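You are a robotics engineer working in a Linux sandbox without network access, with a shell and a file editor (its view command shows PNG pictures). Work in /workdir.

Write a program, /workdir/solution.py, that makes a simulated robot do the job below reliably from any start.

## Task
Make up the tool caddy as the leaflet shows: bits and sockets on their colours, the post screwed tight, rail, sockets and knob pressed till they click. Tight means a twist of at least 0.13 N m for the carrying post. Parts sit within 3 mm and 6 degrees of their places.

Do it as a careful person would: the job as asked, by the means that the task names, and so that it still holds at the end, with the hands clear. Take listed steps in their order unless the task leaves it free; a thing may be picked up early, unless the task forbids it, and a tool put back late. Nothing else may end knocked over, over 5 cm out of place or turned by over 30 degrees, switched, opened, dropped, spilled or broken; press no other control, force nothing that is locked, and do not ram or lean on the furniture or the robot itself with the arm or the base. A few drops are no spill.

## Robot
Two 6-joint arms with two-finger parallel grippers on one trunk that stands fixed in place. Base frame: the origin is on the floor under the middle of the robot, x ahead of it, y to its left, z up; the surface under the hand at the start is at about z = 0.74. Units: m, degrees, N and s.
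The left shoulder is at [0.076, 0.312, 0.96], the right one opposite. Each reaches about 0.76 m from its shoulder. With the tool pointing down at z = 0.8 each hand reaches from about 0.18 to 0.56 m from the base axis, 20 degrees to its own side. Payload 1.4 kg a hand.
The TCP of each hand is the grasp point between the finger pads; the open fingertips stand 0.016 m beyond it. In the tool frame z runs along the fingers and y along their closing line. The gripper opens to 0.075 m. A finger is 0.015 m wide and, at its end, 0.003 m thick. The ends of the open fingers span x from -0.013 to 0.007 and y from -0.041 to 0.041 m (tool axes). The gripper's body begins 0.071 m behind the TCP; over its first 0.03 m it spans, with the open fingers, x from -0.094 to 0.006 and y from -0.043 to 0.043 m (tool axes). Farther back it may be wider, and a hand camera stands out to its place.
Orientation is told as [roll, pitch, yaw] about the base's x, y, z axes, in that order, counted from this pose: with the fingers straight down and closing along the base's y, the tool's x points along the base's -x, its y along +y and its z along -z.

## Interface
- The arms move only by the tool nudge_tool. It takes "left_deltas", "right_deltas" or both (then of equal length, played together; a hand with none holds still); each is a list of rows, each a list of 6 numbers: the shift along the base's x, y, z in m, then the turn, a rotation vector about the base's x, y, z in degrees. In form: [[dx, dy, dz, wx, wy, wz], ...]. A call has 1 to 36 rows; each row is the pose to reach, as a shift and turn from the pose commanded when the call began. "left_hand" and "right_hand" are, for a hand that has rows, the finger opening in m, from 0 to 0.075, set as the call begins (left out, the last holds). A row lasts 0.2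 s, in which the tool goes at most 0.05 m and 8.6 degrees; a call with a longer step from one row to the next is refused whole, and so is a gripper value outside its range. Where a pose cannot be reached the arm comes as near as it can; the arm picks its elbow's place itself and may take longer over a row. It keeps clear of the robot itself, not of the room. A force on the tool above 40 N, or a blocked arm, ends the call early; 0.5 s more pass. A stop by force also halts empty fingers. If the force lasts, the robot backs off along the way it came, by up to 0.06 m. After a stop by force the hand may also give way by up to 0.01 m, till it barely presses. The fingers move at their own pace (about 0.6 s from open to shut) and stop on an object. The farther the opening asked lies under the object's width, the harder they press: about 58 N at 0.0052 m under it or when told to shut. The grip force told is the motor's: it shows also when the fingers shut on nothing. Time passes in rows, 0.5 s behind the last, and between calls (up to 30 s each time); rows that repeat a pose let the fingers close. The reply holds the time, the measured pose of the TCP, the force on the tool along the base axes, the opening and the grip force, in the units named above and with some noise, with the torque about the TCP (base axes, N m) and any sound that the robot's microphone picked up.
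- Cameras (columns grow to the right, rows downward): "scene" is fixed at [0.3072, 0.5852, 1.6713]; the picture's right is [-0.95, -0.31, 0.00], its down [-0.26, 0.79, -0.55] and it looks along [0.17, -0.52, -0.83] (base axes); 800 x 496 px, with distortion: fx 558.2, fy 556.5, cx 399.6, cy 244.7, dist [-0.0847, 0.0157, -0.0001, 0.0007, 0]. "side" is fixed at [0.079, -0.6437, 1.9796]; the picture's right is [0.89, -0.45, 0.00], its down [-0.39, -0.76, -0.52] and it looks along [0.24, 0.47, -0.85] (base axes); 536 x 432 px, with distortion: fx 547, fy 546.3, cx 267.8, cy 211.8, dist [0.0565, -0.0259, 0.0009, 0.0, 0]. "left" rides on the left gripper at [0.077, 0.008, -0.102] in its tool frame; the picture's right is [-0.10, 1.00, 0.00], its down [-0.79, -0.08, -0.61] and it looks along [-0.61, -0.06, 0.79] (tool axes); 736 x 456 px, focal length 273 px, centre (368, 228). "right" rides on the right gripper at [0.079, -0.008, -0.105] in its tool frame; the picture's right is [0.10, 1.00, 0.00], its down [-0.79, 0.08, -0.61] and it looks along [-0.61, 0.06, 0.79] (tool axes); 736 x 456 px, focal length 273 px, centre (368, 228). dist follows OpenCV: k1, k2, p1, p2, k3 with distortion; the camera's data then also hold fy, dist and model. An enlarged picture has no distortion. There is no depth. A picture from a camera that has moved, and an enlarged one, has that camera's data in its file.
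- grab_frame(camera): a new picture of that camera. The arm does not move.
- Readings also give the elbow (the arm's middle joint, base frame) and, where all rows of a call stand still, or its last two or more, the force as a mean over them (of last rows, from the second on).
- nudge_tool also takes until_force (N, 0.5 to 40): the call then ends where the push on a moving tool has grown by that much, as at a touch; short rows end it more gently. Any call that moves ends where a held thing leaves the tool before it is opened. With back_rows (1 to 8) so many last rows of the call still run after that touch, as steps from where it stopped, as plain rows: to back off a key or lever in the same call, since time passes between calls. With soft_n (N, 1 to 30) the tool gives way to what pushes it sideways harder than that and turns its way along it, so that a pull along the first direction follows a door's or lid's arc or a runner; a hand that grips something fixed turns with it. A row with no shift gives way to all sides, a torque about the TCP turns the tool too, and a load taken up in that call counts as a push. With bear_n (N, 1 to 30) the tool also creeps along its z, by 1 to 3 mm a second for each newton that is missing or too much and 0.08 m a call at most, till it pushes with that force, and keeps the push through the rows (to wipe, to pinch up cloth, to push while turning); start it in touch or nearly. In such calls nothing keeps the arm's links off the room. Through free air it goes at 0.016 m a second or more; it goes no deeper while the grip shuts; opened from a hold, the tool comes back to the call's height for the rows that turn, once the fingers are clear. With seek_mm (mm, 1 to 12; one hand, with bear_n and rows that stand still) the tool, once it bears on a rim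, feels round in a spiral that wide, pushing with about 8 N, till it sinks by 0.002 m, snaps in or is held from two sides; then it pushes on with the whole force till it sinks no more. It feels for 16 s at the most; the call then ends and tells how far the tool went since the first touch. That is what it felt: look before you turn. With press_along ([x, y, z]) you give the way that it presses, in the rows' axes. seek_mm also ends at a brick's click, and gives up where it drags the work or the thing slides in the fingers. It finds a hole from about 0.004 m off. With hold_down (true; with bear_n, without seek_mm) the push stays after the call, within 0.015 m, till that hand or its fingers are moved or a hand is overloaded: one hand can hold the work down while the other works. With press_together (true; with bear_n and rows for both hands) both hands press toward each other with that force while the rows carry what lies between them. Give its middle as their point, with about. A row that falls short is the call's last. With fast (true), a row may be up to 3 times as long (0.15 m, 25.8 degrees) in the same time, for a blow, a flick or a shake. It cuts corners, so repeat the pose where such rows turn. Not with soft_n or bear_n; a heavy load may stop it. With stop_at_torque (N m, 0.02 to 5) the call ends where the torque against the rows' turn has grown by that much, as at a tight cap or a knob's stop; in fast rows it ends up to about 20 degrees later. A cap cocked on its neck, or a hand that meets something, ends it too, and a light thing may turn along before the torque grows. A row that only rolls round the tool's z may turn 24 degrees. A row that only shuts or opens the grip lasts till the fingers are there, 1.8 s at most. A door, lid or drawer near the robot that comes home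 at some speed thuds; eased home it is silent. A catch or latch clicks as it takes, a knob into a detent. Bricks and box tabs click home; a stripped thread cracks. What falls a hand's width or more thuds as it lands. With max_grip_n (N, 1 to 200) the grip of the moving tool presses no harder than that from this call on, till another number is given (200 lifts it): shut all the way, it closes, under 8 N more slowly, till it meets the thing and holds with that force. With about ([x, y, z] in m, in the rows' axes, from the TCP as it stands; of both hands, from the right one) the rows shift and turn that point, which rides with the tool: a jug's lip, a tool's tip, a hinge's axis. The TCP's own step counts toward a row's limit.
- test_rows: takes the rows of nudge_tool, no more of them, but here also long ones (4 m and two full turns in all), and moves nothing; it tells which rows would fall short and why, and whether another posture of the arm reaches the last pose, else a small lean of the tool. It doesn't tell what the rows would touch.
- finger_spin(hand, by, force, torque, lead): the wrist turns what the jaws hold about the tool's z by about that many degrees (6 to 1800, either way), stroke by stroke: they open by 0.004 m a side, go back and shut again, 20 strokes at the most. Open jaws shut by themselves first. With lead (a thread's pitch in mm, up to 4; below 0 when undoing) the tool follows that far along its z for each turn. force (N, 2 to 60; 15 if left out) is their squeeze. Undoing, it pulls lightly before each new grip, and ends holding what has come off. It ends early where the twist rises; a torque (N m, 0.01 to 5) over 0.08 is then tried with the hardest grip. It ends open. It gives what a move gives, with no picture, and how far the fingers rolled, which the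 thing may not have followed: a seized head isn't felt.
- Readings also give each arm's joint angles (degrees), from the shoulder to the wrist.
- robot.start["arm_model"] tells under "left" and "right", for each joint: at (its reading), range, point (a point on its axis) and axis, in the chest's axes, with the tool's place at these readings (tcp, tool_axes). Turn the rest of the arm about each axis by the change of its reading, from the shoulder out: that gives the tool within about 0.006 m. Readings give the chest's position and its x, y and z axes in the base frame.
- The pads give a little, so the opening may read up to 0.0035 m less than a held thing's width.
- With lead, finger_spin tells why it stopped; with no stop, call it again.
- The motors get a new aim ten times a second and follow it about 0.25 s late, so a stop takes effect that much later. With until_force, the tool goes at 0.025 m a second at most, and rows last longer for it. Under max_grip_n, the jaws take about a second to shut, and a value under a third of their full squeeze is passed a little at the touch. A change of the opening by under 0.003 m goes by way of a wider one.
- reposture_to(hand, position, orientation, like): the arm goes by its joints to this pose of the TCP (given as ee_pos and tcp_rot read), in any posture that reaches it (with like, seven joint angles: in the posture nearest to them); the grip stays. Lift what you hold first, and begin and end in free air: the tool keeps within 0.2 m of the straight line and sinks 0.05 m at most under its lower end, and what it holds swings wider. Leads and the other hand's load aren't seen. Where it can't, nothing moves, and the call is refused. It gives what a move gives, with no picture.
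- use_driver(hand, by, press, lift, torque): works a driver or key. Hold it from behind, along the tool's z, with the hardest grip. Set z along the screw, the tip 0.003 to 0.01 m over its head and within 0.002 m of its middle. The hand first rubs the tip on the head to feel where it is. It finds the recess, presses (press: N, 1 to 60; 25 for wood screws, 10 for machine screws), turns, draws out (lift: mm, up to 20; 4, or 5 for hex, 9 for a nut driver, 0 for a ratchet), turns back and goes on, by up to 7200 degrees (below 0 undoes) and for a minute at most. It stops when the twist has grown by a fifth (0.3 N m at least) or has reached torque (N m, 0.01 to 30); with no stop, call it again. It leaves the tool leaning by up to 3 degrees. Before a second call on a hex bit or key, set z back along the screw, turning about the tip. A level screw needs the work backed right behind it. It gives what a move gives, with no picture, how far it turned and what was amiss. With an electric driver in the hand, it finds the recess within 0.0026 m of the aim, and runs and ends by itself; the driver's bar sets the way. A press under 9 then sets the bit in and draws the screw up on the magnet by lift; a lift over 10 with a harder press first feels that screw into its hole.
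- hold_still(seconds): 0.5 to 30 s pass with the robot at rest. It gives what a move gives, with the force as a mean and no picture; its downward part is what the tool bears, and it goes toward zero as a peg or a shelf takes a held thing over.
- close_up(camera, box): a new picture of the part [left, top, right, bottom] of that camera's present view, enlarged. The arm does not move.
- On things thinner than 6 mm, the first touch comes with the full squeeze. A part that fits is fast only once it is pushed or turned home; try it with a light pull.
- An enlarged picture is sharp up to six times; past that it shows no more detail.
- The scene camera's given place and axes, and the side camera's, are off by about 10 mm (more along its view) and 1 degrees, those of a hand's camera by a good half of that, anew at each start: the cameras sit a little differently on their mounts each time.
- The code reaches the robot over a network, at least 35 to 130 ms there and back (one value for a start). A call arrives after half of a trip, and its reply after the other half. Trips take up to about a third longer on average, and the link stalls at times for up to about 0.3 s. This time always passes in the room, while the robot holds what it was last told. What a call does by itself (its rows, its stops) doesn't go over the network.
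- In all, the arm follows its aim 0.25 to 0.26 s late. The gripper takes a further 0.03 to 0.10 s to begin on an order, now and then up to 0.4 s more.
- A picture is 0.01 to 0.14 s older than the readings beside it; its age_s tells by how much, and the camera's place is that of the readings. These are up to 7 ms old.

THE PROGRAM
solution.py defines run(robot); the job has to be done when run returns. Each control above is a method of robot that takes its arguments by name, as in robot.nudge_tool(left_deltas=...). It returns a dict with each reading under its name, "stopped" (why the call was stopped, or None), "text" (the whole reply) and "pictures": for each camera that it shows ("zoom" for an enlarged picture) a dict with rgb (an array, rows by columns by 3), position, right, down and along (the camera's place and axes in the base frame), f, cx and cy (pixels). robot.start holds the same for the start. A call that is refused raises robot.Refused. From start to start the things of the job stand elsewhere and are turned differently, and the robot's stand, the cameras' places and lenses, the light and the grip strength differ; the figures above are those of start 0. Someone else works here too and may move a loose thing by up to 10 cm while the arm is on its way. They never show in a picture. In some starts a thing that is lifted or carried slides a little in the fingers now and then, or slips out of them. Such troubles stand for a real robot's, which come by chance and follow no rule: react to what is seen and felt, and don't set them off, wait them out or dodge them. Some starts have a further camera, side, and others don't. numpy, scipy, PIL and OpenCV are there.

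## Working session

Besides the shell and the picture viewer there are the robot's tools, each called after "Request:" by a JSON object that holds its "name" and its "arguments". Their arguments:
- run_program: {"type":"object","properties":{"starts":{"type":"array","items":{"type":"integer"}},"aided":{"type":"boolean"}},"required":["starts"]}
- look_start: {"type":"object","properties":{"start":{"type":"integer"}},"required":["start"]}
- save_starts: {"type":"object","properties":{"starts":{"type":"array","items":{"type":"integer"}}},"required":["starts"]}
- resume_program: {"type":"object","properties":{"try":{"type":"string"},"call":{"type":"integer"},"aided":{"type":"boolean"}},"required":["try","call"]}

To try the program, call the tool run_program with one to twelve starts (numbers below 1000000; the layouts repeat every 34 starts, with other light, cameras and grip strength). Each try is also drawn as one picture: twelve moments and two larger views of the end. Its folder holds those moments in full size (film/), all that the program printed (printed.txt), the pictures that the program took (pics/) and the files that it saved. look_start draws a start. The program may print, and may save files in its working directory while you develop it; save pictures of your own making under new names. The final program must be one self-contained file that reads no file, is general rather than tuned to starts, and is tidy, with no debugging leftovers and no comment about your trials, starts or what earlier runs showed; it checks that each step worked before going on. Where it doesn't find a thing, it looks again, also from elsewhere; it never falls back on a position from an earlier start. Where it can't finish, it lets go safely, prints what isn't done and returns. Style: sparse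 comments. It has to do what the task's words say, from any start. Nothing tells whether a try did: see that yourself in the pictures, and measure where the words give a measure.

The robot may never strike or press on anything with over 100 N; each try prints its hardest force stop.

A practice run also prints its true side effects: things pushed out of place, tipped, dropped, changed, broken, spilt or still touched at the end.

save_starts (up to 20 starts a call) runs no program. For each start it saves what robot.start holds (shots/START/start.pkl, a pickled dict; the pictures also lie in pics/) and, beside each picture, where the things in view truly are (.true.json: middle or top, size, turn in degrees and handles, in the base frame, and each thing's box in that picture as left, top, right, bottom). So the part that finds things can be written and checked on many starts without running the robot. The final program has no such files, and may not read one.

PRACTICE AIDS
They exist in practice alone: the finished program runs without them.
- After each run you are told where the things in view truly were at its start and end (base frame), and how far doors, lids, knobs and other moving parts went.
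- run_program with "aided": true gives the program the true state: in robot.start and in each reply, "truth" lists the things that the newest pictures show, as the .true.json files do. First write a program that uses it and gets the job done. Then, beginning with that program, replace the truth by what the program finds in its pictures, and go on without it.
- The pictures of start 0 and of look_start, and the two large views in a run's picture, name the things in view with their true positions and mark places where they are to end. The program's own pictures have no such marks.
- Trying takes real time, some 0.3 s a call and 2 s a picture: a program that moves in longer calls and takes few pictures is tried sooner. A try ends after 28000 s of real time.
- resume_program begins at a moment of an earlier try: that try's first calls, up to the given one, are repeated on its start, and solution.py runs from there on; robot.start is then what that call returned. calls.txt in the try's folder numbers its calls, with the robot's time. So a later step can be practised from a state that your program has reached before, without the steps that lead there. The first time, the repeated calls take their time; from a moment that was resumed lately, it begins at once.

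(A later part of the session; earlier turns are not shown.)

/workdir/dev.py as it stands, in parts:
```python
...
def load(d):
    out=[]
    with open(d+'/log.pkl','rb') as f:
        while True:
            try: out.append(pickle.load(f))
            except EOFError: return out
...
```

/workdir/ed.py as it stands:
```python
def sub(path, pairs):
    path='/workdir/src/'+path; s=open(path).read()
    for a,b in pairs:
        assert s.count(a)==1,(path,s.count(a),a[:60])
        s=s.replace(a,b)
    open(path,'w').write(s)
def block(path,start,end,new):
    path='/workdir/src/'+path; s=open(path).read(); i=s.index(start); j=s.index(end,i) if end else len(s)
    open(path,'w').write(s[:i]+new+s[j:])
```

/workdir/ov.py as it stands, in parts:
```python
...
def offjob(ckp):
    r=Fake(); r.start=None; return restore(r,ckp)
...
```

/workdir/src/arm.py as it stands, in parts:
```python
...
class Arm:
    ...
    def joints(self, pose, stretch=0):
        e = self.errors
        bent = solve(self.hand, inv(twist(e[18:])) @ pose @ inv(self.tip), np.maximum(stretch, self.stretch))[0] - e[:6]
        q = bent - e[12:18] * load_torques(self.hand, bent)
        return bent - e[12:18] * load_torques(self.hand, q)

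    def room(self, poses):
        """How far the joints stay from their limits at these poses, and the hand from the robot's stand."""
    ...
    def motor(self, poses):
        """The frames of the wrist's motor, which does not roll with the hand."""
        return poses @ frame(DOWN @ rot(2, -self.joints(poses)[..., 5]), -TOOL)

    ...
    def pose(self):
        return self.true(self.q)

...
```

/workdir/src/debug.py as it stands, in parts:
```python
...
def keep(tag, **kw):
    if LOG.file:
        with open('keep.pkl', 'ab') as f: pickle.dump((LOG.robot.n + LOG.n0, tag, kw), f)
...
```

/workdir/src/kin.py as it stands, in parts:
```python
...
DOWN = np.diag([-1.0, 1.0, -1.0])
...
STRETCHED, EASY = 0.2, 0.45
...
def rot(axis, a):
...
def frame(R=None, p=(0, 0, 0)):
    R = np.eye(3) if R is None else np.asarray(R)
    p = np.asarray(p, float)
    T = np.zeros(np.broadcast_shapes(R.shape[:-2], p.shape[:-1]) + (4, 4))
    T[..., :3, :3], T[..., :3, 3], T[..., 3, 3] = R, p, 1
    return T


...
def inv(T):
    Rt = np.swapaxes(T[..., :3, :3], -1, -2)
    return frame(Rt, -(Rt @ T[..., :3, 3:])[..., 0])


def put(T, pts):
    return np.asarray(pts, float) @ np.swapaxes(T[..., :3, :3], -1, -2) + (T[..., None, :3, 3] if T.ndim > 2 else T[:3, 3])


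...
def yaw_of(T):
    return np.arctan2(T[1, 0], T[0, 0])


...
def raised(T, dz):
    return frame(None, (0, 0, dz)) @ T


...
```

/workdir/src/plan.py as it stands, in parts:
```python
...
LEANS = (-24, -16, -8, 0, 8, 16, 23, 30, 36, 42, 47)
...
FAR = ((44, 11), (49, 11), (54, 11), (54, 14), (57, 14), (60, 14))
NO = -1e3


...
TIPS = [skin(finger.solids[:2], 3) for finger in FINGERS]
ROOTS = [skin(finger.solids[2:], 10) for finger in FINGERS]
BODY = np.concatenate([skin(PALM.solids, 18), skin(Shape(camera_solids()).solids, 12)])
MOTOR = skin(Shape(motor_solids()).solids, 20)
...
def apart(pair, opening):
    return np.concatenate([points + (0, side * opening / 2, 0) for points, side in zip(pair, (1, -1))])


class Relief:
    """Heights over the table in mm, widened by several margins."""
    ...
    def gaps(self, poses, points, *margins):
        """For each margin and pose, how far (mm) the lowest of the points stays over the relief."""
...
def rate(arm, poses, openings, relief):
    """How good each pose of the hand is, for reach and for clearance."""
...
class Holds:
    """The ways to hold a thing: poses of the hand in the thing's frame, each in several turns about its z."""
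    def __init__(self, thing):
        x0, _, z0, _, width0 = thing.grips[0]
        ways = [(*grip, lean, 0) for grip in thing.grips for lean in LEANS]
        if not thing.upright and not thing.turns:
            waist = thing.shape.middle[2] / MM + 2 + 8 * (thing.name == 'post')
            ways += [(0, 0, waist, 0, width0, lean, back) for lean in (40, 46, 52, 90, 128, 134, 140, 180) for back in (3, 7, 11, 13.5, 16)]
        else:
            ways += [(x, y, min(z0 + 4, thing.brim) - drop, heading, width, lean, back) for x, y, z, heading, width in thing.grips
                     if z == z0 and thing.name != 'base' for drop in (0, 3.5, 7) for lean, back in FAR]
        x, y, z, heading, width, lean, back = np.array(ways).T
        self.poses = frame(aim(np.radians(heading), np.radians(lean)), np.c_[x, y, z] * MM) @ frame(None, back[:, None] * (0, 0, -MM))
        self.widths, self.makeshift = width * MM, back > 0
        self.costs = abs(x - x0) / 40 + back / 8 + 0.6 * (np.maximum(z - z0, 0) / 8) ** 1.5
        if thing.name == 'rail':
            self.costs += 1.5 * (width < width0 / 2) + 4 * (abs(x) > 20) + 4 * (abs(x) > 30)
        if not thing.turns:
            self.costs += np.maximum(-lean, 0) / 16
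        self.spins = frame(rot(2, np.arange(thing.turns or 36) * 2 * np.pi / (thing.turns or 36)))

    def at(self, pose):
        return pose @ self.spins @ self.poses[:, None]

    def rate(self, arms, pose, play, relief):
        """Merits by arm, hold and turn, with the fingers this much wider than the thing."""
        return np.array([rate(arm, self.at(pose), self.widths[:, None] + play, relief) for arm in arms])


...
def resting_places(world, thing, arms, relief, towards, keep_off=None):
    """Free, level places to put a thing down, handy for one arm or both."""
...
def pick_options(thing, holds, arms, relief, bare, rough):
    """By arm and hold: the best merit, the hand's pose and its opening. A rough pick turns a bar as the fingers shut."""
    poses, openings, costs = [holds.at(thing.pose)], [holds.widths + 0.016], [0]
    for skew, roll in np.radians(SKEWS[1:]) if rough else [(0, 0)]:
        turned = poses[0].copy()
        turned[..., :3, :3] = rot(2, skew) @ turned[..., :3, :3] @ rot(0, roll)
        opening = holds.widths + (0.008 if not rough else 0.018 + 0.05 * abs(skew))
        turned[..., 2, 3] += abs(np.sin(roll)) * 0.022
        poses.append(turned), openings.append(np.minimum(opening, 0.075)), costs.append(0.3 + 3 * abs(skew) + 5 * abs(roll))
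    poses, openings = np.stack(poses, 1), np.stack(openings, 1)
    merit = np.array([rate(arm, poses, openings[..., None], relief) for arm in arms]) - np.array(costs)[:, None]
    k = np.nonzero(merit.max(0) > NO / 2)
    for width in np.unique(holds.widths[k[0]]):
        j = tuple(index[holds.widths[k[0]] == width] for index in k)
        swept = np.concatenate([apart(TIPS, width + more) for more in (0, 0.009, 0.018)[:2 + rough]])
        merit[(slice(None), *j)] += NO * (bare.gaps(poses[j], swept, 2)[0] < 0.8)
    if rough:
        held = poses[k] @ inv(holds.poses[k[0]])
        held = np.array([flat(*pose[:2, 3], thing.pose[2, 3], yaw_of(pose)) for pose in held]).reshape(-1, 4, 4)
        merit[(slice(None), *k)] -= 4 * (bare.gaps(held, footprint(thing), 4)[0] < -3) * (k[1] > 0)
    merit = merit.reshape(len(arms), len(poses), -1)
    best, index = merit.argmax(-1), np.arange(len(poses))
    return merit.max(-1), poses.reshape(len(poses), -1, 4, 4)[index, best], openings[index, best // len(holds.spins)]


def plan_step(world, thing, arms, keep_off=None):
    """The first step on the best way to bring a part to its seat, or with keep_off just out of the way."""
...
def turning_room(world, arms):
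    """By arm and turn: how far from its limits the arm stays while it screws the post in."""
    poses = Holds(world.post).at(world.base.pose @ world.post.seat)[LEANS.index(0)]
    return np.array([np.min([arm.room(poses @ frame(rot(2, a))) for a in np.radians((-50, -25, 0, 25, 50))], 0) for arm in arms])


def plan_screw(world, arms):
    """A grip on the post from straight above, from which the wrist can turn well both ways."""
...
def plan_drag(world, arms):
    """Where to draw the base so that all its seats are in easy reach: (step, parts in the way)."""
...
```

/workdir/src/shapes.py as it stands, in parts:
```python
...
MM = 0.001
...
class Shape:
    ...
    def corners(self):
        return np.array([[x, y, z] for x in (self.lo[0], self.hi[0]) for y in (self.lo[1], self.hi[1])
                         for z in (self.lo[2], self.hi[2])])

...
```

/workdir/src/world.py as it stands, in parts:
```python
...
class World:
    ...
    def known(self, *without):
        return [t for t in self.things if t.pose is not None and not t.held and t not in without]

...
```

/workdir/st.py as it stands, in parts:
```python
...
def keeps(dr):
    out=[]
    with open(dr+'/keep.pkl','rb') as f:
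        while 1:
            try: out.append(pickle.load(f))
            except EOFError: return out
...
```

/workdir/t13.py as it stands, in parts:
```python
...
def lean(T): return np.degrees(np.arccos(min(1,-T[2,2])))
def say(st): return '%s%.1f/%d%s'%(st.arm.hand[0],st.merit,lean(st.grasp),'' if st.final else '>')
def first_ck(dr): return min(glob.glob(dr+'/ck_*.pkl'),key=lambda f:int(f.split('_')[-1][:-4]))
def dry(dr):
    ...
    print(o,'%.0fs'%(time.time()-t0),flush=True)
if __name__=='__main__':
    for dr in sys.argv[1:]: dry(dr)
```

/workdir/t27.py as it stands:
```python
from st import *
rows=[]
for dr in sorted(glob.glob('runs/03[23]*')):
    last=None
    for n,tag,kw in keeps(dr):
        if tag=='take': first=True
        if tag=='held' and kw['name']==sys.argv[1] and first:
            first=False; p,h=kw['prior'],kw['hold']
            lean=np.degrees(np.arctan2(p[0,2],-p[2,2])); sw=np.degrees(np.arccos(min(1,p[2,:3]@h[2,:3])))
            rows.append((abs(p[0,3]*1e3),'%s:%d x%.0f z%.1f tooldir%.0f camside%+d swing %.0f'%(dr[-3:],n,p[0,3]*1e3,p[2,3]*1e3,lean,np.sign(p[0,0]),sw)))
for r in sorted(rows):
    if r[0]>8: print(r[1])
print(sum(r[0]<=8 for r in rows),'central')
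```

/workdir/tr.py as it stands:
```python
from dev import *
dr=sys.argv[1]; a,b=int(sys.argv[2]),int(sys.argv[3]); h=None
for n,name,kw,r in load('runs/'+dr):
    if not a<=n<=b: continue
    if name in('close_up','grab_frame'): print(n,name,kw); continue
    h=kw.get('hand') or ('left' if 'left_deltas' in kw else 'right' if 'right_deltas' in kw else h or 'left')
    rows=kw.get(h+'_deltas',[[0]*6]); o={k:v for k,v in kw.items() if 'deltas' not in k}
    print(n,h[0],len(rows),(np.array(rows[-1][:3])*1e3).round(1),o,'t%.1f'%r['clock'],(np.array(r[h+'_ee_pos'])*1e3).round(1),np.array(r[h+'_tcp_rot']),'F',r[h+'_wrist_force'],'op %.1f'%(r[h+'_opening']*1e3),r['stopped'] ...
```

View /workdir/runs/036_start130/film.png

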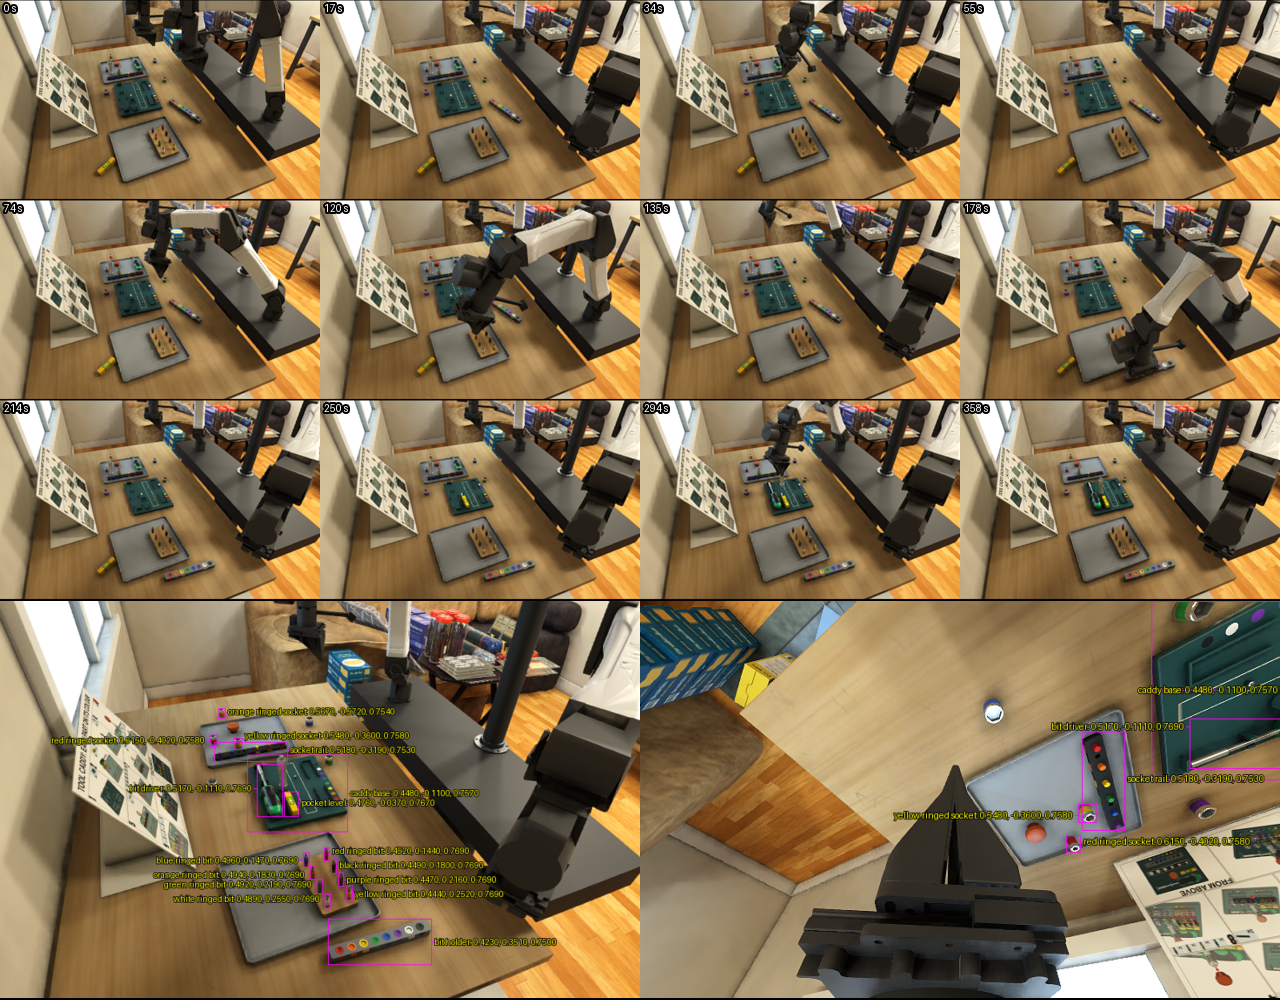

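```bash
cd /workdir && ls runs/036_start130/ck*; cat > t32.py <<'EOF'
from t13 import *
import plan
J=offjob('runs/036_start130/ck_168.pkl'); W,arms=J.world,J.arms
p=W.post; p.pose=W.base.pose@p.seat; p.fitted=True
print(W.base.pose[:3,3], p.pose[:3,3],[a.stretch for a in arms],[np.degrees(a.errors[:6]).round(1) for a in arms])
print(turning_room(W,arms).max(1))
holds=Holds(p); poses=holds.at(p.pose)[LEANS.index(0)]
for a in arms: print(a.room(poses).round(2).max(), a.room(raised(poses,.06)).round(2).max())
print(plan_screw(W,arms)); print(plan_drag(W,arms))
EOF
python3 t32.py; sed -n 41,62p runs/036_start130/dbg.txt | grep -v settle | cut -c1-150
```

```text
runs/036_start130/ck_123.pkl
runs/036_start130/ck_145.pkl
runs/036_start130/ck_168.pkl
runs/036_start130/ck_62.pkl
[ 0.4434 -0.0981  0.74  ] [ 0.4714 -0.097   0.756 ] [0.2, 0.2] [array([ 1.8,  0.3,  0.3,  3. , -0.9, -0.7]), array([ 2.1, -0.1, -0.1, -3. , -0.4, -2.7])]
[-0.8714  0.0788]
-0.45 -0.74
0.34 0.16
None
(<plan.Step object at 0x7f139733bb60>, [])
  87 drag [-0.06  0.  ] ['holder']
  87 take holder left -2.9 staging tilt 1 [0.302 0.066 0.742]
  90    sight 0.87 [ 0.6  1.1 -0.6  0.2  0.  -0.3]
  95    grip 23.6 of 24.0 [1.  0.5 1.3 0.1 0.  0.1]
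  99    held 0.99 175 [ 0.9  0.7 -0.6 -0.   0.3  0.2]
  99    tip -0.7
 103    go [-0. -0. -4. -1.] [-1.  -0.8 -1.4  0.   0.3  0. ] 
 106 drag [-0.06  0.  ] []
 106 take base right -0.7 staging tilt 0 [ 0.499 -0.104  0.74 ]
 109    base 0.94 305 [ 0.9 -0.2  0.2 -0.3  0.  -0.1]
 115    grip 31.0 of 31.0 [-0.3 -0.5  0.  -0.   0.   0. ]
 123    base 0.93 346 [ 0.4  0.9  0.9 -0.2  0.1  0.1]
 123 == base t=204 cpu=77 MB=257
 123 take level left -4.4 final tilt 47 [0.683 0.259 0.738]
 126    sight 0.70 [-0.4 -2.6 -2.2 -0.5  0.8  0.3]
```

```bash
cd /workdir && grep -n "take purple socket" runs/036_start128/dbg.txt | head -1; awk '/take purple socket/{on=1} on' runs/036_start128/dbg.txt | grep -v "settle\|found\|tray\|leaflet\|block\|bits\|tip " | cut -c1-130 | head -70; awk '/take purple socket/{on=1} on' runs/036_start128/dbg.txt | grep "found purple"
```

```text
332: 533 take purple socket right -0.4 final tilt 0 [ 0.31  -0.345  0.741]
 533 take purple socket right -0.4 final tilt 0 [ 0.31  -0.345  0.741]
 537    sight 0.74 [ 2.1  1.   0.  -0.   0.  -0. ]
 543    grip 25.0 of 26.0 [0.6 0.6 1.3 0.2 0.1 0.1]
 544 TROUBLE purple socket it slipped out of the fingers
 545 stop stopped in row 1 (right hand): the held thing left the tool; the commanded pose is now the
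 546 relax [ 0.1 -0.  -0.1  0.   0.   0. ] None
 546 TROUBLE purple socket stopped in row 1 (right hand): the held thing left the tool; the commanded pose is now the measured one
 607 find base 0.89 [ 0.4  0.1 -0.6 -0.  -0.2 -0. ]
 646 find base 0.93 [-1.2  0.2  0.1 -0.1 -0.1  0.1]
 685 find base 0.89 [-0.6 -1.1 -0.1 -0.2  0.1  0.1]
 746 find base 0.91 [ 1.2  1.2 -0.4  0.  -0.2 -0.2]
 785 find base 0.93 [-0.5 -0.1  0.1 -0.1 -0.2  0.1]
 824 find base 0.89 [-0.8 -0.7  0.3 -0.2  0.2  0.1]
 885 find base 0.91 [ 1.4  0.8 -0.4  0.  -0.2 -0.2]
 924 find base 0.92 [-0.6  0.1  0.  -0.1 -0.1  0.1]
 924 STOP the purple socket cannot be put in place 
 607 found purple socket 0.61 [-0.973 -0.231 -0.023  0.291 -0.345  0.755]
 646 found purple socket 0.59 [-0.974 -0.225 -0.028  0.291 -0.346  0.754]
 685 found purple socket 0.58 [-0.967 -0.253  0.032  0.29  -0.346  0.755]
 746 found purple socket 0.54 [-0.971 -0.238  0.014  0.29  -0.346  0.754]
 785 found purple socket 0.59 [-0.976 -0.217 -0.017  0.291 -0.346  0.754]
 824 found purple socket 0.59 [-0.965 -0.26   0.028  0.29  -0.346  0.754]
 885 found purple socket 0.56 [-0.975 -0.222 -0.032  0.291 -0.346  0.754]
 924 found purple socket 0.55 [-0.974 -0.225 -0.038  0.291 -0.346  0.755]
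```

```bash
cd /workdir && awk '/take holder/{on=1} on' runs/036_start133/dbg.txt | grep -v "found\|tray\|leaflet\|block\|bits\|tip " | cut -c1-130 | head -40;  grep "found holder" runs/036_start133/dbg.txt
```

```text
 540 take holder left -15.2 staging tilt 48 [0.689 0.371 0.741]
 543    sight 0.86 [ 0.8 -0.4 -0.2  0.  -0.2  0.1]
 546    settle 2 [-0.1 -1.2  2. ] lead [-1.1  1.5 -1.4]
 549    settle 2 [1.3 0.6 4.6] lead [0.1 0.8 1.5]
 553    settle 4 [-0.5  1.4 -0.6] lead [-1.   0.8 -5.9]
 554    grip 0.0 of 24.0 [-0.  -0.7  0.8  0.1 -0.2 -0.1]
 555 TROUBLE holder the fingers did not get round it
 581 find base 0.94 [ 1.3  1.3 -0.2 -0.1 -0.1 -0.2]
 640 find base 0.93 [ 0.7  0.6  0.1 -0.1  0.2 -0.1]
 677 find base 0.88 [-0.3 -0.5 -0.3 -0.1 -0.3  0.1]
 713 find base 0.91 [-0.7  0.1 -0.5 -0.  -0.1  0.1]
 772 find base 0.93 [ 0.7  0.4 -0.  -0.2  0.2 -0. ]
 809 find base 0.88 [-0.9 -0.1 -0.  -0.2 -0.2  0.2]
 845 find base 0.91 [ 0.6 -0.8 -0.  -0.1 -0.1 -0.2]
 904 find base 0.92 [ 0.5  0.7  0.  -0.2  0.2 -0. ]
 941 find base 0.89 [-0.8 -0.7 -0.1 -0.2 -0.2  0.1]
 941 STOP the holder cannot be put in place 
  64 found holder 0.70 [-0.007  0.001  1.     0.689  0.371  0.741]
 581 found holder 0.59 [-0.001 -0.002  1.     0.734  0.354  0.74 ]
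 640 found holder 0.86 [-0.006  0.002  1.     0.734  0.355  0.74 ]
 677 found holder 0.85 [-0.004 -0.001  1.     0.734  0.355  0.739]
 713 found holder 0.86 [-0.004  0.001  1.     0.734  0.355  0.74 ]
 772 found holder 0.85 [-0.001  0.001  1.     0.733  0.355  0.74 ]
 809 found holder 0.88 [-0.005  0.002  1.     0.733  0.355  0.74 ]
 845 found holder 0.88 [-0.003  0.001  1.     0.734  0.355  0.74 ]
 904 found holder 0.85 [-0.006  0.003  1.     0.733  0.355  0.74 ]
 941 found holder 0.88 [-0.004  0.001  1.     0.734  0.355  0.74 ]
```

```bash
cd /workdir && cat pv.py; python3 pv.py 036_start133 2 0.8 543 556; ls runs/036_start133/film | head -20; python3 tr.py 036_start133 540 556 | cut -c1-200
```

```text
# python3 pv.py RUN cols scale n1 n2 ... : the pictures taken at (or first after) these calls
from dev import *
dr='runs/'+sys.argv[1]; L=loadp(dr); cols=int(sys.argv[2]); k=float(sys.argv[3]); ims=[]
for n in map(int,sys.argv[4:]):
    m,name,kw,r=[e for e in L[1:] if e[0]>=n and 'path' in e[3]][0]
    im=cv2.imread(r['path']); im=cv2.resize(im,(int(736*k),int(456*k)),interpolation=cv2.INTER_AREA)
    im=np.clip(im*min(3,110/im.mean()),0,255).astype(np.uint8); cv2.putText(im,str(m),(4,16),0,0.55,(0,255,255),2); ims.append(im)
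while len(ims)%cols: ims.append(ims[0]*0)
cv2.imwrite('o.png',np.vstack([np.hstack(ims[i:i+cols]) for i in range(0,len(ims),cols)]))
00_0s.png
01_34s.png
02_77s.png
03_168s.png
04_237s.png
05_333s.png
06_462s.png
07_635s.png
08_826s.png
09_1023s.png
10_1194s.png
11_1392s.png
540 close_up {'camera': 'right', 'box': [108, 0, 628, 322]}
541 r 9 [-119.5 -411.2  117.3] {'fast': True, 'right_hand': 0.0} t870.4 [ 283.5 -447.5  956.2] [ -0.3  -0.8 -36.7] F [0.2, -0.2, -0.1] op 0.1 
542 l 9 [ 426.6  -65.5 -132.9] {'fast': True, 'left_hand': 0.06817993877991493} t872.8 [691.1 375.2 826. ] [-12.3 -47.6  66.8] F [0.7, 0.5, 1.0] op 67.8 
543 close_up {'camera': 'left', 'box': [80, 0, 509, 266]}
544 l 3 [  0.7   5.1 -26.7] {} t874.2 [693.3 380.4 802.9] [-12.5 -47.9  67.5] F [0.2, -0.1, 0.7] op 67.8 
545 l 1 [-1.2 -0.1 -2.9] {} t875.0 [692.1 382.3 797.9] [-11.7 -47.6  66.9] F [5.8, -0.3, -0.5] op 67.8 
546 l 1 [-0.2 -1.6  1.1] {} t875.8 [692.  381.5 797.3] [-11.6 -47.6  66.8] F [-1.7, 0.1, 0.5] op 67.8 
547 l 2 [ -0.1  -1.2 -11.1] {} t876.8 [692.4 381.  790. ] [-11.6 -47.5  66.7] F [-6.7, -0.3, 1.4] op 67.8 
548 l 1 [-0.4 -0.5 -3. ] {} t877.6 [691.4 381.3 784.6] [-11.7 -47.6  66.8] F [1.7, 0.2, -0.2] op 67.8 
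549 l 1 [ 0.4 -0.8  1.3] {} t878.4 [690.6 379.7 781.6] [-11.5 -47.5  66.5] F [1.2, -0.4, 1.0] op 67.8 
550 l 2 [ 1.3  0.6 -7.3] {} t879.4 [692.  381.3 779.5] [-12.1 -47.7  67. ] F [-6.5, 0.5, 0.9] op 67.8 
551 l 2 [-0.1 -0.8 -4.2] {} t880.4 [692.4 379.2 776.7] [-12.2 -47.8  67. ] F [4.5, -0.7, -0.7] op 67.8 
552 l 1 [-0.5  0.9 -1.9] {} t881.2 [691.7 382.1 775.1] [-12.3 -47.7  67.3] F [-7.0, -0.2, 2.6] op 67.8 
553 l 1 [ 0.  -1.5 -0.6] {} t882.2 [692.4 378.9 774.8] [-11.7 -47.7  66.6] F [-7.3, 0.0, 1.9] op 67.8 
554 l 1 [0. 0. 0.] {'left_hand': 0.0} t883.4 [692.8 380.4 773.8] [-12.2 -47.8  67.2] F [0.3, 0.2, 0.4] op 0.0 
555 l 1 [0. 0. 0.] {'left_hand': 0.06817993877991493} t884.5 [692.5 380.1 772.5] [-12.2 -47.5  67.2] F [-7.2, -0.3, 1.0] op 68.0 
556 l 6 [-32.3  -0.6 166.5] {} t886.4 [661.5 379.6 927.7] [-10.9 -47.1  66.3] F [0.0, -0.5, 0.5] op 68.0 
```

View /workdir/o.png

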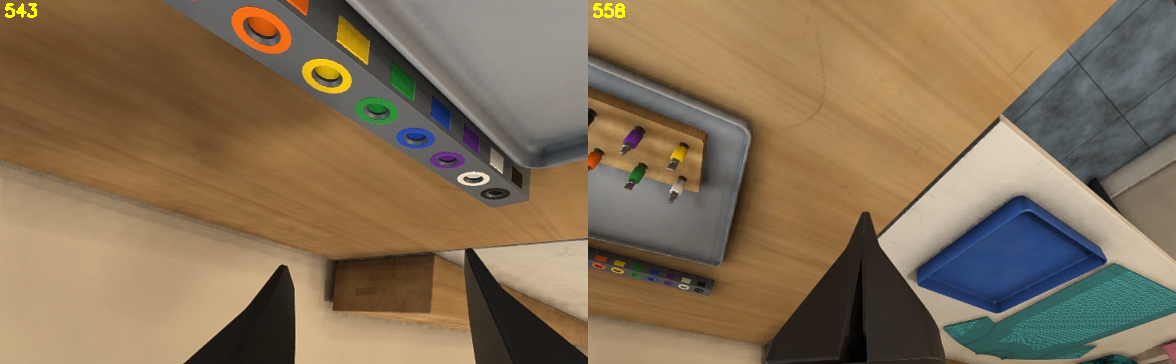

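View /workdir/runs/036_start133/film/08_826s.png

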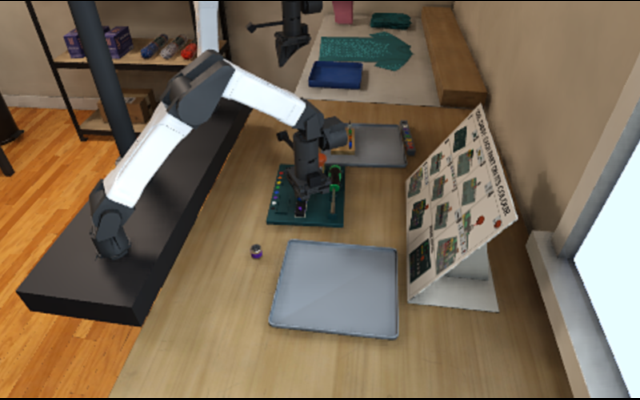

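```bash
cd /workdir && cat > t33.py <<'EOF'
from t13 import *
import plan
def last_state(J,dr,n):
    f=open(dr+'/keep.pkl','rb'); best=None
    while True:
        try: m,tag,kw=pickle.load(f)
        except EOFError: break
        if tag=='state' and m<=n: best=kw
    for t,p in zip(J.world.things,best['poses']): t.pose=p
def at(dr,n):
    ck=max([f for f in glob.glob(dr+'/ck_*.pkl') if int(f.split('_')[-1][:-4])<=n],key=lambda f:int(f.split('_')[-1][:-4]))
    J=offjob(ck); last_state(J,dr,n)
    for a in J.arms: a.shunned=[]; a.stretch=getattr(a,'stretch',STRETCHED)
    return J
if __name__=='__main__':
    J=at('runs/036_start130',203); W,arms=J.world,J.arms; p=W.post
    holds=Holds(p); poses=holds.at(p.pose)[LEANS.index(0)]; a=arms[1]
    tr=turning_room(W,arms)[1]; k=np.argsort(-tr)[:4]
    print(W.base.pose[:3,3],tr[k],a.room(poses[k]),a.room(raised(poses[k],.06)),rate(a,poses[k],.0386,Relief(W.known())))
    J=at('runs/036_start128',650); W,arms=J.world,J.arms; p=W.sockets[-1]
    print(p.pose.round(3), [(t.name,t.pose[:2,3].round(3)) for t in W.known() if np.linalg.norm(t.pose[:2,3]-p.pose[:2,3])<.3])
    holds=Holds(p); relief,bare=Relief(W.known()),Relief(W.known(p))
    m=pick_options(p,holds,arms,relief,bare,False)[0]; print(m.max(1), [(i,round(m[1,i],1)) for i in np.flatnonzero(m[1]>-500)])
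    P=holds.at(p.pose); r=arms[1].room(P.reshape(-1,4,4)).reshape(P.shape[:2]); print(r.max(1)[-40:].round(2))
EOF
python3 t33.py
```

```text
[ 0.4429 -0.0993  0.74  ] [0.0884 0.0841 0.0841 0.0817] [0.2355 0.0884 0.1426 0.092 ] [-0.004  -0.227  -0.0822 -0.2187] [-1000. -1000. -1000. -1000.]Traceback (most recent call last):
  File "/workdir/t33.py", line 21, in <module>
    print(p.pose.round(3), [(t.name,t.pose[:2,3].round(3)) for t in W.known() if np.linalg.norm(t.pose[:2,3]-p.pose[:2,3])<.3])
          ^^^^^^^^^^^^
AttributeError: 'NoneType' object has no attribute 'round'
```

```bash
cd /workdir && cat > t34.py <<'EOF'
from t33 import *
J=at('runs/036_start128',650); W,arms=J.world,J.arms; p=W.sockets[-1]
z=np.array([-0.974,-0.225,0]); z/=np.linalg.norm(z); p.pose=frame(np.c_[[0,0,1.],np.cross(z,[0,0,1.]),z],(0.29,-0.346,0.754))
print([(t.name,t.pose[:2,3].round(3)) for t in W.known() if np.linalg.norm(t.pose[:2,3]-p.pose[:2,3])<.3])
holds=Holds(p); relief,bare=Relief(W.known()),Relief(W.known(p))
m=pick_options(p,holds,arms,relief,bare,False)[0]; print(m.max(1), [(i,round(m[1,i],1)) for i in np.flatnonzero(m[1]>-500)])
P=holds.at(p.pose); r=arms[1].room(P.reshape(-1,4,4)).reshape(P.shape[:2]); print(r.max(1)[-40:].round(2))
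places=resting_places(W,p,arms,bare,(W.base.pose@p.seat)[:3,3]); print(len(places))
print(plan_step(W,p,arms))
EOF
python3 t34.py
```

```text
[('base', array([ 0.433, -0.099])), ('tray', array([ 0.552, -0.348])), ('rail', array([ 0.419, -0.099])), ('yellow socket', array([ 0.419, -0.081])), ('green socket', array([ 0.419, -0.117])), ('blue socket', array([ 0.419, -0.154])), ('purple socket', array([ 0.29 , -0.346]))]
[-1000. -1000.] []
[-0.18 -0.18 -0.18 -0.18 -0.18 -0.18 -0.18 -0.18 -0.18 -0.18 -0.18 -0.18 -0.18 -0.18 -0.18  0.17  0.17  0.17  0.18  0.18  0.03  0.03  0.04  0.04  0.04  0.05  0.05  0.03
  0.02  0.01 -0.03 -0.04 -0.06 -0.07 -0.08 -0.57 -0.59 -0.61 -0.63 -0.64]
48
None
```

```bash
cd /workdir && cat >> t34.py <<'EOF'
a=arms[1]
for i in range(len(P)-40,len(P)):
    k=r[i].argmax()
    if r[i,k]>0.03:
        T=P[i,k][None]; op=holds.widths[i]+.016
        print(i,np.degrees(a.joints(T[0])).round(),a.room(T).round(2),a.room(raised(T,.06)).round(2),T[0,:3,3].round(3),relief.gaps(T,apart(TIPS,op),2,4).ravel().round(1),relief.gaps(T,np.concatenate([apart(ROOTS,op),BODY]),8).round(1),relief.gaps(a.motor(T),MOTOR,16).round(1),rate(a,T,op,relief), bare.gaps(T,apart(TIPS,holds.widths[i]),2))
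EOF
python3 t34.py | tail -n +7
```

```text
48 [ -44.   57.  110.   68.   28. -108.] [0.17] [0.16] [ 0.275 -0.352  0.756] [-40.3 -40.3] [[-2.2]] [[7.]] [-1000.] [[-6.3564]]
49 [ -44.   57.  109.   69.   28. -107.] [0.17] [0.14] [ 0.276 -0.356  0.758] [-38.3 -38.3] [[-0.2]] [[8.9]] [-1000.] [[-4.3564]]
50 [ -45.   57.  108.   69.   28. -107.] [0.17] [0.13] [ 0.277 -0.359  0.76 ] [-36.3 -36.3] [[1.8]] [[10.9]] [-1000.] [[-2.3564]]
51 [ -45.   57.  108.   70.   28. -107.] [0.18] [0.12] [ 0.277 -0.361  0.761] [-35. -35.] [[3.1]] [[12.1]] [-1000.] [[-1.1064]]
52 [ -45.   57.  107.   71.   27. -107.] [0.18] [0.11] [ 0.278 -0.363  0.762] [-33.8 -33.8] [[4.3]] [[13.3]] [-1000.] [[0.1436]]
53 [ 24.  66. 107.  76. -38. 116.] [0.03] [0.03] [ 0.276 -0.347  0.755] [-40.1 -40.1] [[-36.3]] [[-38.7]] [-1000.] [[-5.5916]]
54 [ 24.  66. 106.  77. -37. 116.] [0.03] [0.02] [ 0.277 -0.344  0.756] [-39. -39.] [[-28.1]] [[-37.7]] [-1000.] [[-4.5136]]
55 [ 25.  66. 105.  78. -37. 116.] [0.04] [0.01] [ 0.279 -0.34   0.757] [-38. -38.] [[-11.]] [[-36.7]] [-1000.] [[-3.4355]]
56 [ 25.  66. 104.  79. -36. 116.] [0.04] [-0.] [ 0.28  -0.338  0.758] [-37.3 -37.3] [[-10.3]] [[-36.]] [-1000.] [[-2.7617]]
57 [ 25.  66. 104.  79. -36. 116.] [0.04] [-0.01] [ 0.281 -0.336  0.758] [-36.6 -36.6] [[-9.7]] [[-35.4]] [-1000.] [[-2.0879]]
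58 [ 22.  69. 101.  82. -34. 115.] [0.05] [-0.05] [ 0.276 -0.347  0.755] [-39.9 -39.9] [[-36.8]] [[-44.3]] [-1000.] [[-5.4214]]
59 [ 22.  69. 100.  83. -34. 115.] [0.05] [-0.06] [ 0.278 -0.344  0.756] [-39. -39.] [[-28.8]] [[-43.4]] [-1000.] [[-4.4373]]
60 [ 23.  69.  99.  83. -33. 115.] [0.03] [-0.08] [ 0.28  -0.341  0.757] [-38. -38.] [[-13.4]] [[-44.8]] [-1000.] [[-3.4532]]
```

```bash
cd /workdir && python3 - <<'EOF'
from ed import *
sub('plan.py', [
("for lean in (40, 46, 52, 90, 128, 134, 140, 180) for back", "for lean in LYING for back"),
("NO = -1e3\n", "LYING = (40, 46, 52, 70, 90, 110, 128, 134, 140, 180, -70, -90, -110)\nNO = -1e3\n"),
("self.costs += np.maximum(-lean, 0) / 16", "self.costs += np.clip(-lean, 0, 24) / 16"),
("""    return np.array([np.min([arm.room(poses @ frame(rot(2, a))) for a in np.radians((-50, -25, 0, 25, 50))], 0) for arm in arms])""",
"""    poses = [poses @ frame(rot(2, a)) for a in np.radians((-50, -25, 0, 25, 50))] + [raised(poses, 0.06)]
    return np.array([arm.room(np.array(poses)).min(0) for arm in arms])"""),
])
EOF
python3 t34.py | sed -n 1,6p | cut -c1-300; cat > t35.py <<'EOF'
from t33 import *
J=at('runs/036_start133',539); W,arms=J.world,J.arms; p=W.holder
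for t in W.trays+[W.block,W.leaflet,p]: print(t.name,t.pose[:3,3].round(3),np.degrees(yaw_of(t.pose)).round(1))
for t in W.trays: print(put(inv(t.pose),put(p.pose,p.shape.corners()))[::2,:2].round(3))
st=plan_step(W,p,arms); print(say(st),st.hold[:3,3]*1e3,np.degrees(arms[0].joints(st.grasp)))
EOF
python3 t35.py
```

```text
[('base', array([ 0.433, -0.099])), ('tray', array([ 0.552, -0.348])), ('rail', array([ 0.419, -0.099])), ('yellow socket', array([ 0.419, -0.081])), ('green socket', array([ 0.419, -0.117])), ('blue socket', array([ 0.419, -0.154])), ('purple socket', array([ 0.29 , -0.346]))]
[-1000.        -1.3409] [(np.int64(89), np.float64(-2.3)), (np.int64(90), np.float64(-2.3)), (np.int64(91), np.float64(-2.2)), (np.int64(92), np.float64(-1.3)), (np.int64(94), np.float64(-1.5)), (np.int64(95), np.float64(-1.5)), (np.int64(96), np.float64(-1.5)), (np.int64(97), np.float64(-1.5))]
[ 0.17  0.17  0.18  0.18  0.18  0.03  0.03  0.04  0.04  0.04  0.05  0.05  0.03  0.02  0.01 -0.03 -0.04 -0.06 -0.07 -0.08 -0.57 -0.59 -0.61 -0.63 -0.64 -0.15 -0.15 -0.16
 -0.16 -0.17  0.2   0.19  0.19  0.2   0.2   0.54  0.55  0.57  0.59  0.61]
48
<plan.Step object at 0x7fb1904b1d90>
tray [ 0.509 -0.256  0.74 ] -1.0
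tray [0.544 0.317 0.74 ] 3.7
block [0.48  0.323 0.744] 93.7
leaflet [ 0.666 -0.072  0.74 ] 0.0
holder [0.689 0.371 0.741] 95.1
[[0.19  0.537]
 [0.166 0.534]
 [0.17  0.726]
 [0.146 0.723]]
[[ 0.162 -0.05 ]
 [ 0.138 -0.051]
 [ 0.158  0.14 ]
 [ 0.134  0.139]]
l-15.0/48> [ 0.  0. 31.] [ 0.9997 74.4689 41.7316 27.5381 35.0837 48.7224]
```

```bash
cd /workdir && python3 - <<'EOF'
from ed import *
sub('plan.py', [
("""        merit[(slice(None), *j)] += NO * (bare.gaps(poses[j], swept, 2)[0] < 0.8)
""", """        bite = -np.max([own.gaps(poses[j], finger + (0, side * width / 2, 0), 2)[0] for finger, side in zip(TIPS, (1, -1))], 0)
        merit[(slice(None), *j)] += NO * ((bare.gaps(poses[j], swept, 2)[0] < 0.8) | (rough & (bite < 4)))
"""),
("    k = np.nonzero(merit.max(0) > NO / 2)\n", "    k, own = np.nonzero(merit.max(0) > NO / 2), Relief([thing], 2)\n"),
])
EOF
cat >> t35.py <<'EOF'
holds=Holds(p); relief,bare=Relief(W.known()),Relief(W.known(p))
m,P,O=pick_options(p,holds,arms,relief,bare,True)
for i in np.argsort(-m[0])[:10]:
    T=P[0,i]; print(m[0,i].round(1),(holds.poses[i,:3,3]*1e3).round(),lean(T).round(),np.degrees(np.arctan2(T[1,1],T[0,1])).round(),np.degrees(np.arcsin(T[2,1])).round(),T[:3,3].round(3))
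EOF
python3 t35.py | tail -n +14; sed -i 's/runs\/03\[23\]/runs\/03[236]/' t27.py; grep -n glob t27.py; python3 t27.py holder | cut -c1-300 | tail -30
```

```text
3:for dr in sorted(glob.glob('runs/03[236]*')):
117:803 x-17 z30.9 tooldir40 camside-1 swing 3
122:658 x-19 z22.9 tooldir8 camside-1 swing 0
137:582 x-19 z26.2 tooldir45 camside-1 swing 4
127:637 x-20 z23.6 tooldir0 camside+1 swing 0
110:583 x-20 z24.3 tooldir0 camside+1 swing 1
126:552 x20 z23.2 tooldir0 camside+1 swing 0
138:570 x-20 z31.1 tooldir16 camside-1 swing 0
117:822 x-20 z24.7 tooldir24 camside-1 swing 0
125:647 x-20 z24.4 tooldir8 camside-1 swing 4
129:573 x-21 z23.1 tooldir-8 camside+1 swing 1
121:650 x-41 z31.0 tooldir8 camside-1 swing 0
126:526 x47 z30.1 tooldir-47 camside+1 swing 3
29 centralTraceback (most recent call last):
  File "/workdir/t35.py", line 5, in <module>
    st=plan_step(W,p,arms); print(say(st),st.hold[:3,3]*1e3,np.degrees(arms[0].joints(st.grasp)))
                                  ~~~^^^^
  File "/workdir/t13.py", line 4, in say
    def say(st): return '%s%.1f/%d%s'%(st.arm.hand[0],st.merit,lean(st.grasp),'' if st.final else '>')
                                       ^^^^^^
AttributeError: 'NoneType' object has no attribute 'arm'
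```

```bash
cd /workdir && cat > t36.py <<'EOF'
from t33 import *
J=at('runs/036_start133',539); W,arms=J.world,J.arms; p=W.holder; a=arms[0]
relief,bare,own=Relief(W.known()),Relief(W.known(p)),Relief([p],2)
rng=np.random.default_rng(0); n=60000
skew=rng.uniform(-60,60,n); le=rng.uniform(20,62,n); ro=rng.uniform(-35,35,n); x=rng.uniform(-88,88,n); z=rng.uniform(12,36,n); fl=rng.integers(0,2,n)*180
T=frame(rot(2,yaw_of(p.pose)+np.radians(fl+skew))@rot(1,-np.radians(le))@DOWN@rot(0,np.radians(ro)),put(p.pose,np.c_[x,0*x,z]*MM))
room=a.room(T); k=np.flatnonzero(room>0.03); print(len(k))
bite=-np.max([own.gaps(T[k],f+(0,s*.012,0),2)[0] for f,s in zip(TIPS,(1,-1))],0); k=k[bite>4]; print(len(k))
op=np.minimum(.042+.05*abs(np.radians(skew[k])),.075).round(2)
k2=[]
for o in np.unique(op):
    j=k[op==o]; g=np.min([relief.gaps(T[j],apart(TIPS,o),2)[0]]+[bare.gaps(T[j],apart(TIPS,.024+m),2)[0] for m in (0,.009,.018)],0); k2+=list(j[g>.8])
k=np.array(k2); print(len(k))
near=relief.gaps(T[k],np.concatenate([apart(ROOTS,.07),BODY]),8)[0]; up=a.room(raised(T[k],.06))
for i in np.argsort(abs(skew[k]))[:25]: j=k[i]; print('skew %.0f lean %.0f roll %.0f x %.0f z %.0f flip %d room %.2f up %.2f near %.0f'%(skew[j],le[j],ro[j],x[j],z[j],fl[j],room[j],up[i],near[i]))
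EOF
python3 t36.py
```

```text
9159
4353
178
skew -16 lean 59 roll 11 x 75 z 22 flip 0 room 0.09 up 0.06 near -14
skew -19 lean 59 roll 31 x 84 z 21 flip 0 room 0.86 up 0.89 near -26
skew -19 lean 50 roll 15 x 71 z 22 flip 0 room 0.30 up 0.25 near 7
skew -20 lean 58 roll 27 x 78 z 21 flip 0 room 0.80 up 0.81 near -21
skew -23 lean 59 roll 24 x 75 z 19 flip 0 room 0.77 up 0.78 near -22
skew -27 lean 60 roll 7 x 60 z 23 flip 0 room 0.34 up 0.33 near -13
skew -28 lean 58 roll 18 x 85 z 20 flip 0 room 0.70 up 0.70 near -15
skew -29 lean 46 roll 11 x 82 z 21 flip 0 room 0.25 up 0.18 near 11
skew -30 lean 62 roll 11 x 76 z 20 flip 0 room 0.63 up 0.65 near -22
skew -30 lean 56 roll 13 x 70 z 21 flip 0 room 0.59 up 0.58 near -7
skew -31 lean 56 roll 18 x 81 z 22 flip 0 room 0.72 up 0.72 near -10
skew -32 lean 61 roll 2 x 83 z 16 flip 0 room 0.37 up 0.37 near -21
skew -33 lean 54 roll 10 x 87 z 18 flip 0 room 0.50 up 0.49 near -3
skew -33 lean 59 roll 2 x 54 z 24 flip 0 room 0.28 up 0.26 near -10
skew -33 lean 62 roll 6 x 53 z 22 flip 0 room 0.54 up 0.55 near -19
skew -33 lean 45 roll 7 x 74 z 25 flip 0 room 0.09 up -0.04 near 14
skew -33 lean 56 roll 3 x 76 z 23 flip 0 room 0.31 up 0.28 near -2
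skew -34 lean 60 roll 0 x 61 z 24 flip 0 room 0.27 up 0.25 near -11
skew -35 lean 58 roll -1 x 59 z 20 flip 0 room 0.17 up 0.15 near -10
skew -35 lean 43 roll 9 x 69 z 22 flip 0 room 0.10 up -0.04 near 12
skew -35 lean 54 roll 12 x 81 z 24 flip 0 room 0.61 up 0.59 near 0
skew -35 lean 60 roll 19 x 79 z 22 flip 0 room 0.83 up 0.85 near -20
skew -35 lean 46 roll 7 x 85 z 20 flip 0 room 0.18 up 0.09 near 8
skew -36 lean 50 roll 2 x 69 z 23 flip 0 room 0.07 up -0.04 near 9
skew -36 lean 47 roll 8 x 60 z 22 flip 0 room 0.33 up 0.26 near 11
```

```bash
cd /workdir && sed -i 's/^for i in np.argsort(abs(skew\[k\]))\[:25\]/for i in [i for i in np.argsort(abs(skew[k])) if x[k[i]]<10 and near[i]>0][:25]/; s/n=60000/n=300000/' t36.py && python3 t36.py
```

```text
46257
21708
828
skew 42 lean 53 roll 2 x -68 z 27 flip 180 room 0.18 up 0.10 near 1
skew 43 lean 53 roll 3 x -71 z 26 flip 180 room 0.15 up 0.07 near 8
skew 47 lean 51 roll 1 x -79 z 27 flip 180 room 0.34 up 0.28 near 11
skew 48 lean 43 roll -4 x -51 z 30 flip 180 room 0.22 up 0.10 near 19
skew 48 lean 49 roll 6 x -81 z 27 flip 180 room 0.04 up -0.07 near 10
skew 50 lean 50 roll 2 x -79 z 27 flip 180 room 0.31 up 0.25 near 11
skew 50 lean 46 roll -6 x -77 z 26 flip 180 room 0.43 up 0.37 near 14
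skew 50 lean 40 roll -5 x -80 z 29 flip 180 room 0.11 up -0.06 near 19
skew 50 lean 52 roll 7 x -47 z 25 flip 180 room 0.07 up -0.03 near 2
skew 51 lean 54 roll 3 x -56 z 26 flip 180 room 0.46 up 0.43 near 5
skew 51 lean 54 roll 6 x -65 z 27 flip 180 room 0.35 up 0.31 near 6
skew 51 lean 47 roll -6 x -82 z 26 flip 180 room 0.48 up 0.44 near 14
skew 52 lean 42 roll -10 x -60 z 30 flip 180 room 0.38 up 0.30 near 19
skew 52 lean 52 roll -20 x -70 z 25 flip 180 room 0.83 up 0.82 near 2
skew -52 lean 50 roll -1 x -64 z 29 flip 0 room 0.05 up -0.07 near 11
skew 52 lean 52 roll -11 x -76 z 27 flip 180 room 0.72 up 0.70 near 9
skew 52 lean 46 roll 1 x -70 z 28 flip 180 room 0.25 up 0.15 near 13
skew 52 lean 51 roll 3 x -45 z 27 flip 180 room 0.35 up 0.30 near 7
skew 52 lean 39 roll -16 x -68 z 28 flip 180 room 0.44 up 0.37 near 14
skew 52 lean 50 roll 6 x -74 z 28 flip 180 room 0.22 up 0.14 near 10
skew -53 lean 51 roll -3 x -29 z 27 flip 0 room 0.22 up 0.14 near 10
skew 53 lean 49 roll -12 x -64 z 26 flip 180 room 0.68 up 0.65 near 13
skew -53 lean 51 roll -5 x -24 z 25 flip 0 room 0.15 up 0.05 near 7
skew 53 lean 49 roll 4 x -13 z 26 flip 180 room 0.17 up 0.08 near 8
skew 53 lean 46 roll -6 x -80 z 25 flip 180 room 0.48 up 0.43 near 14
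```

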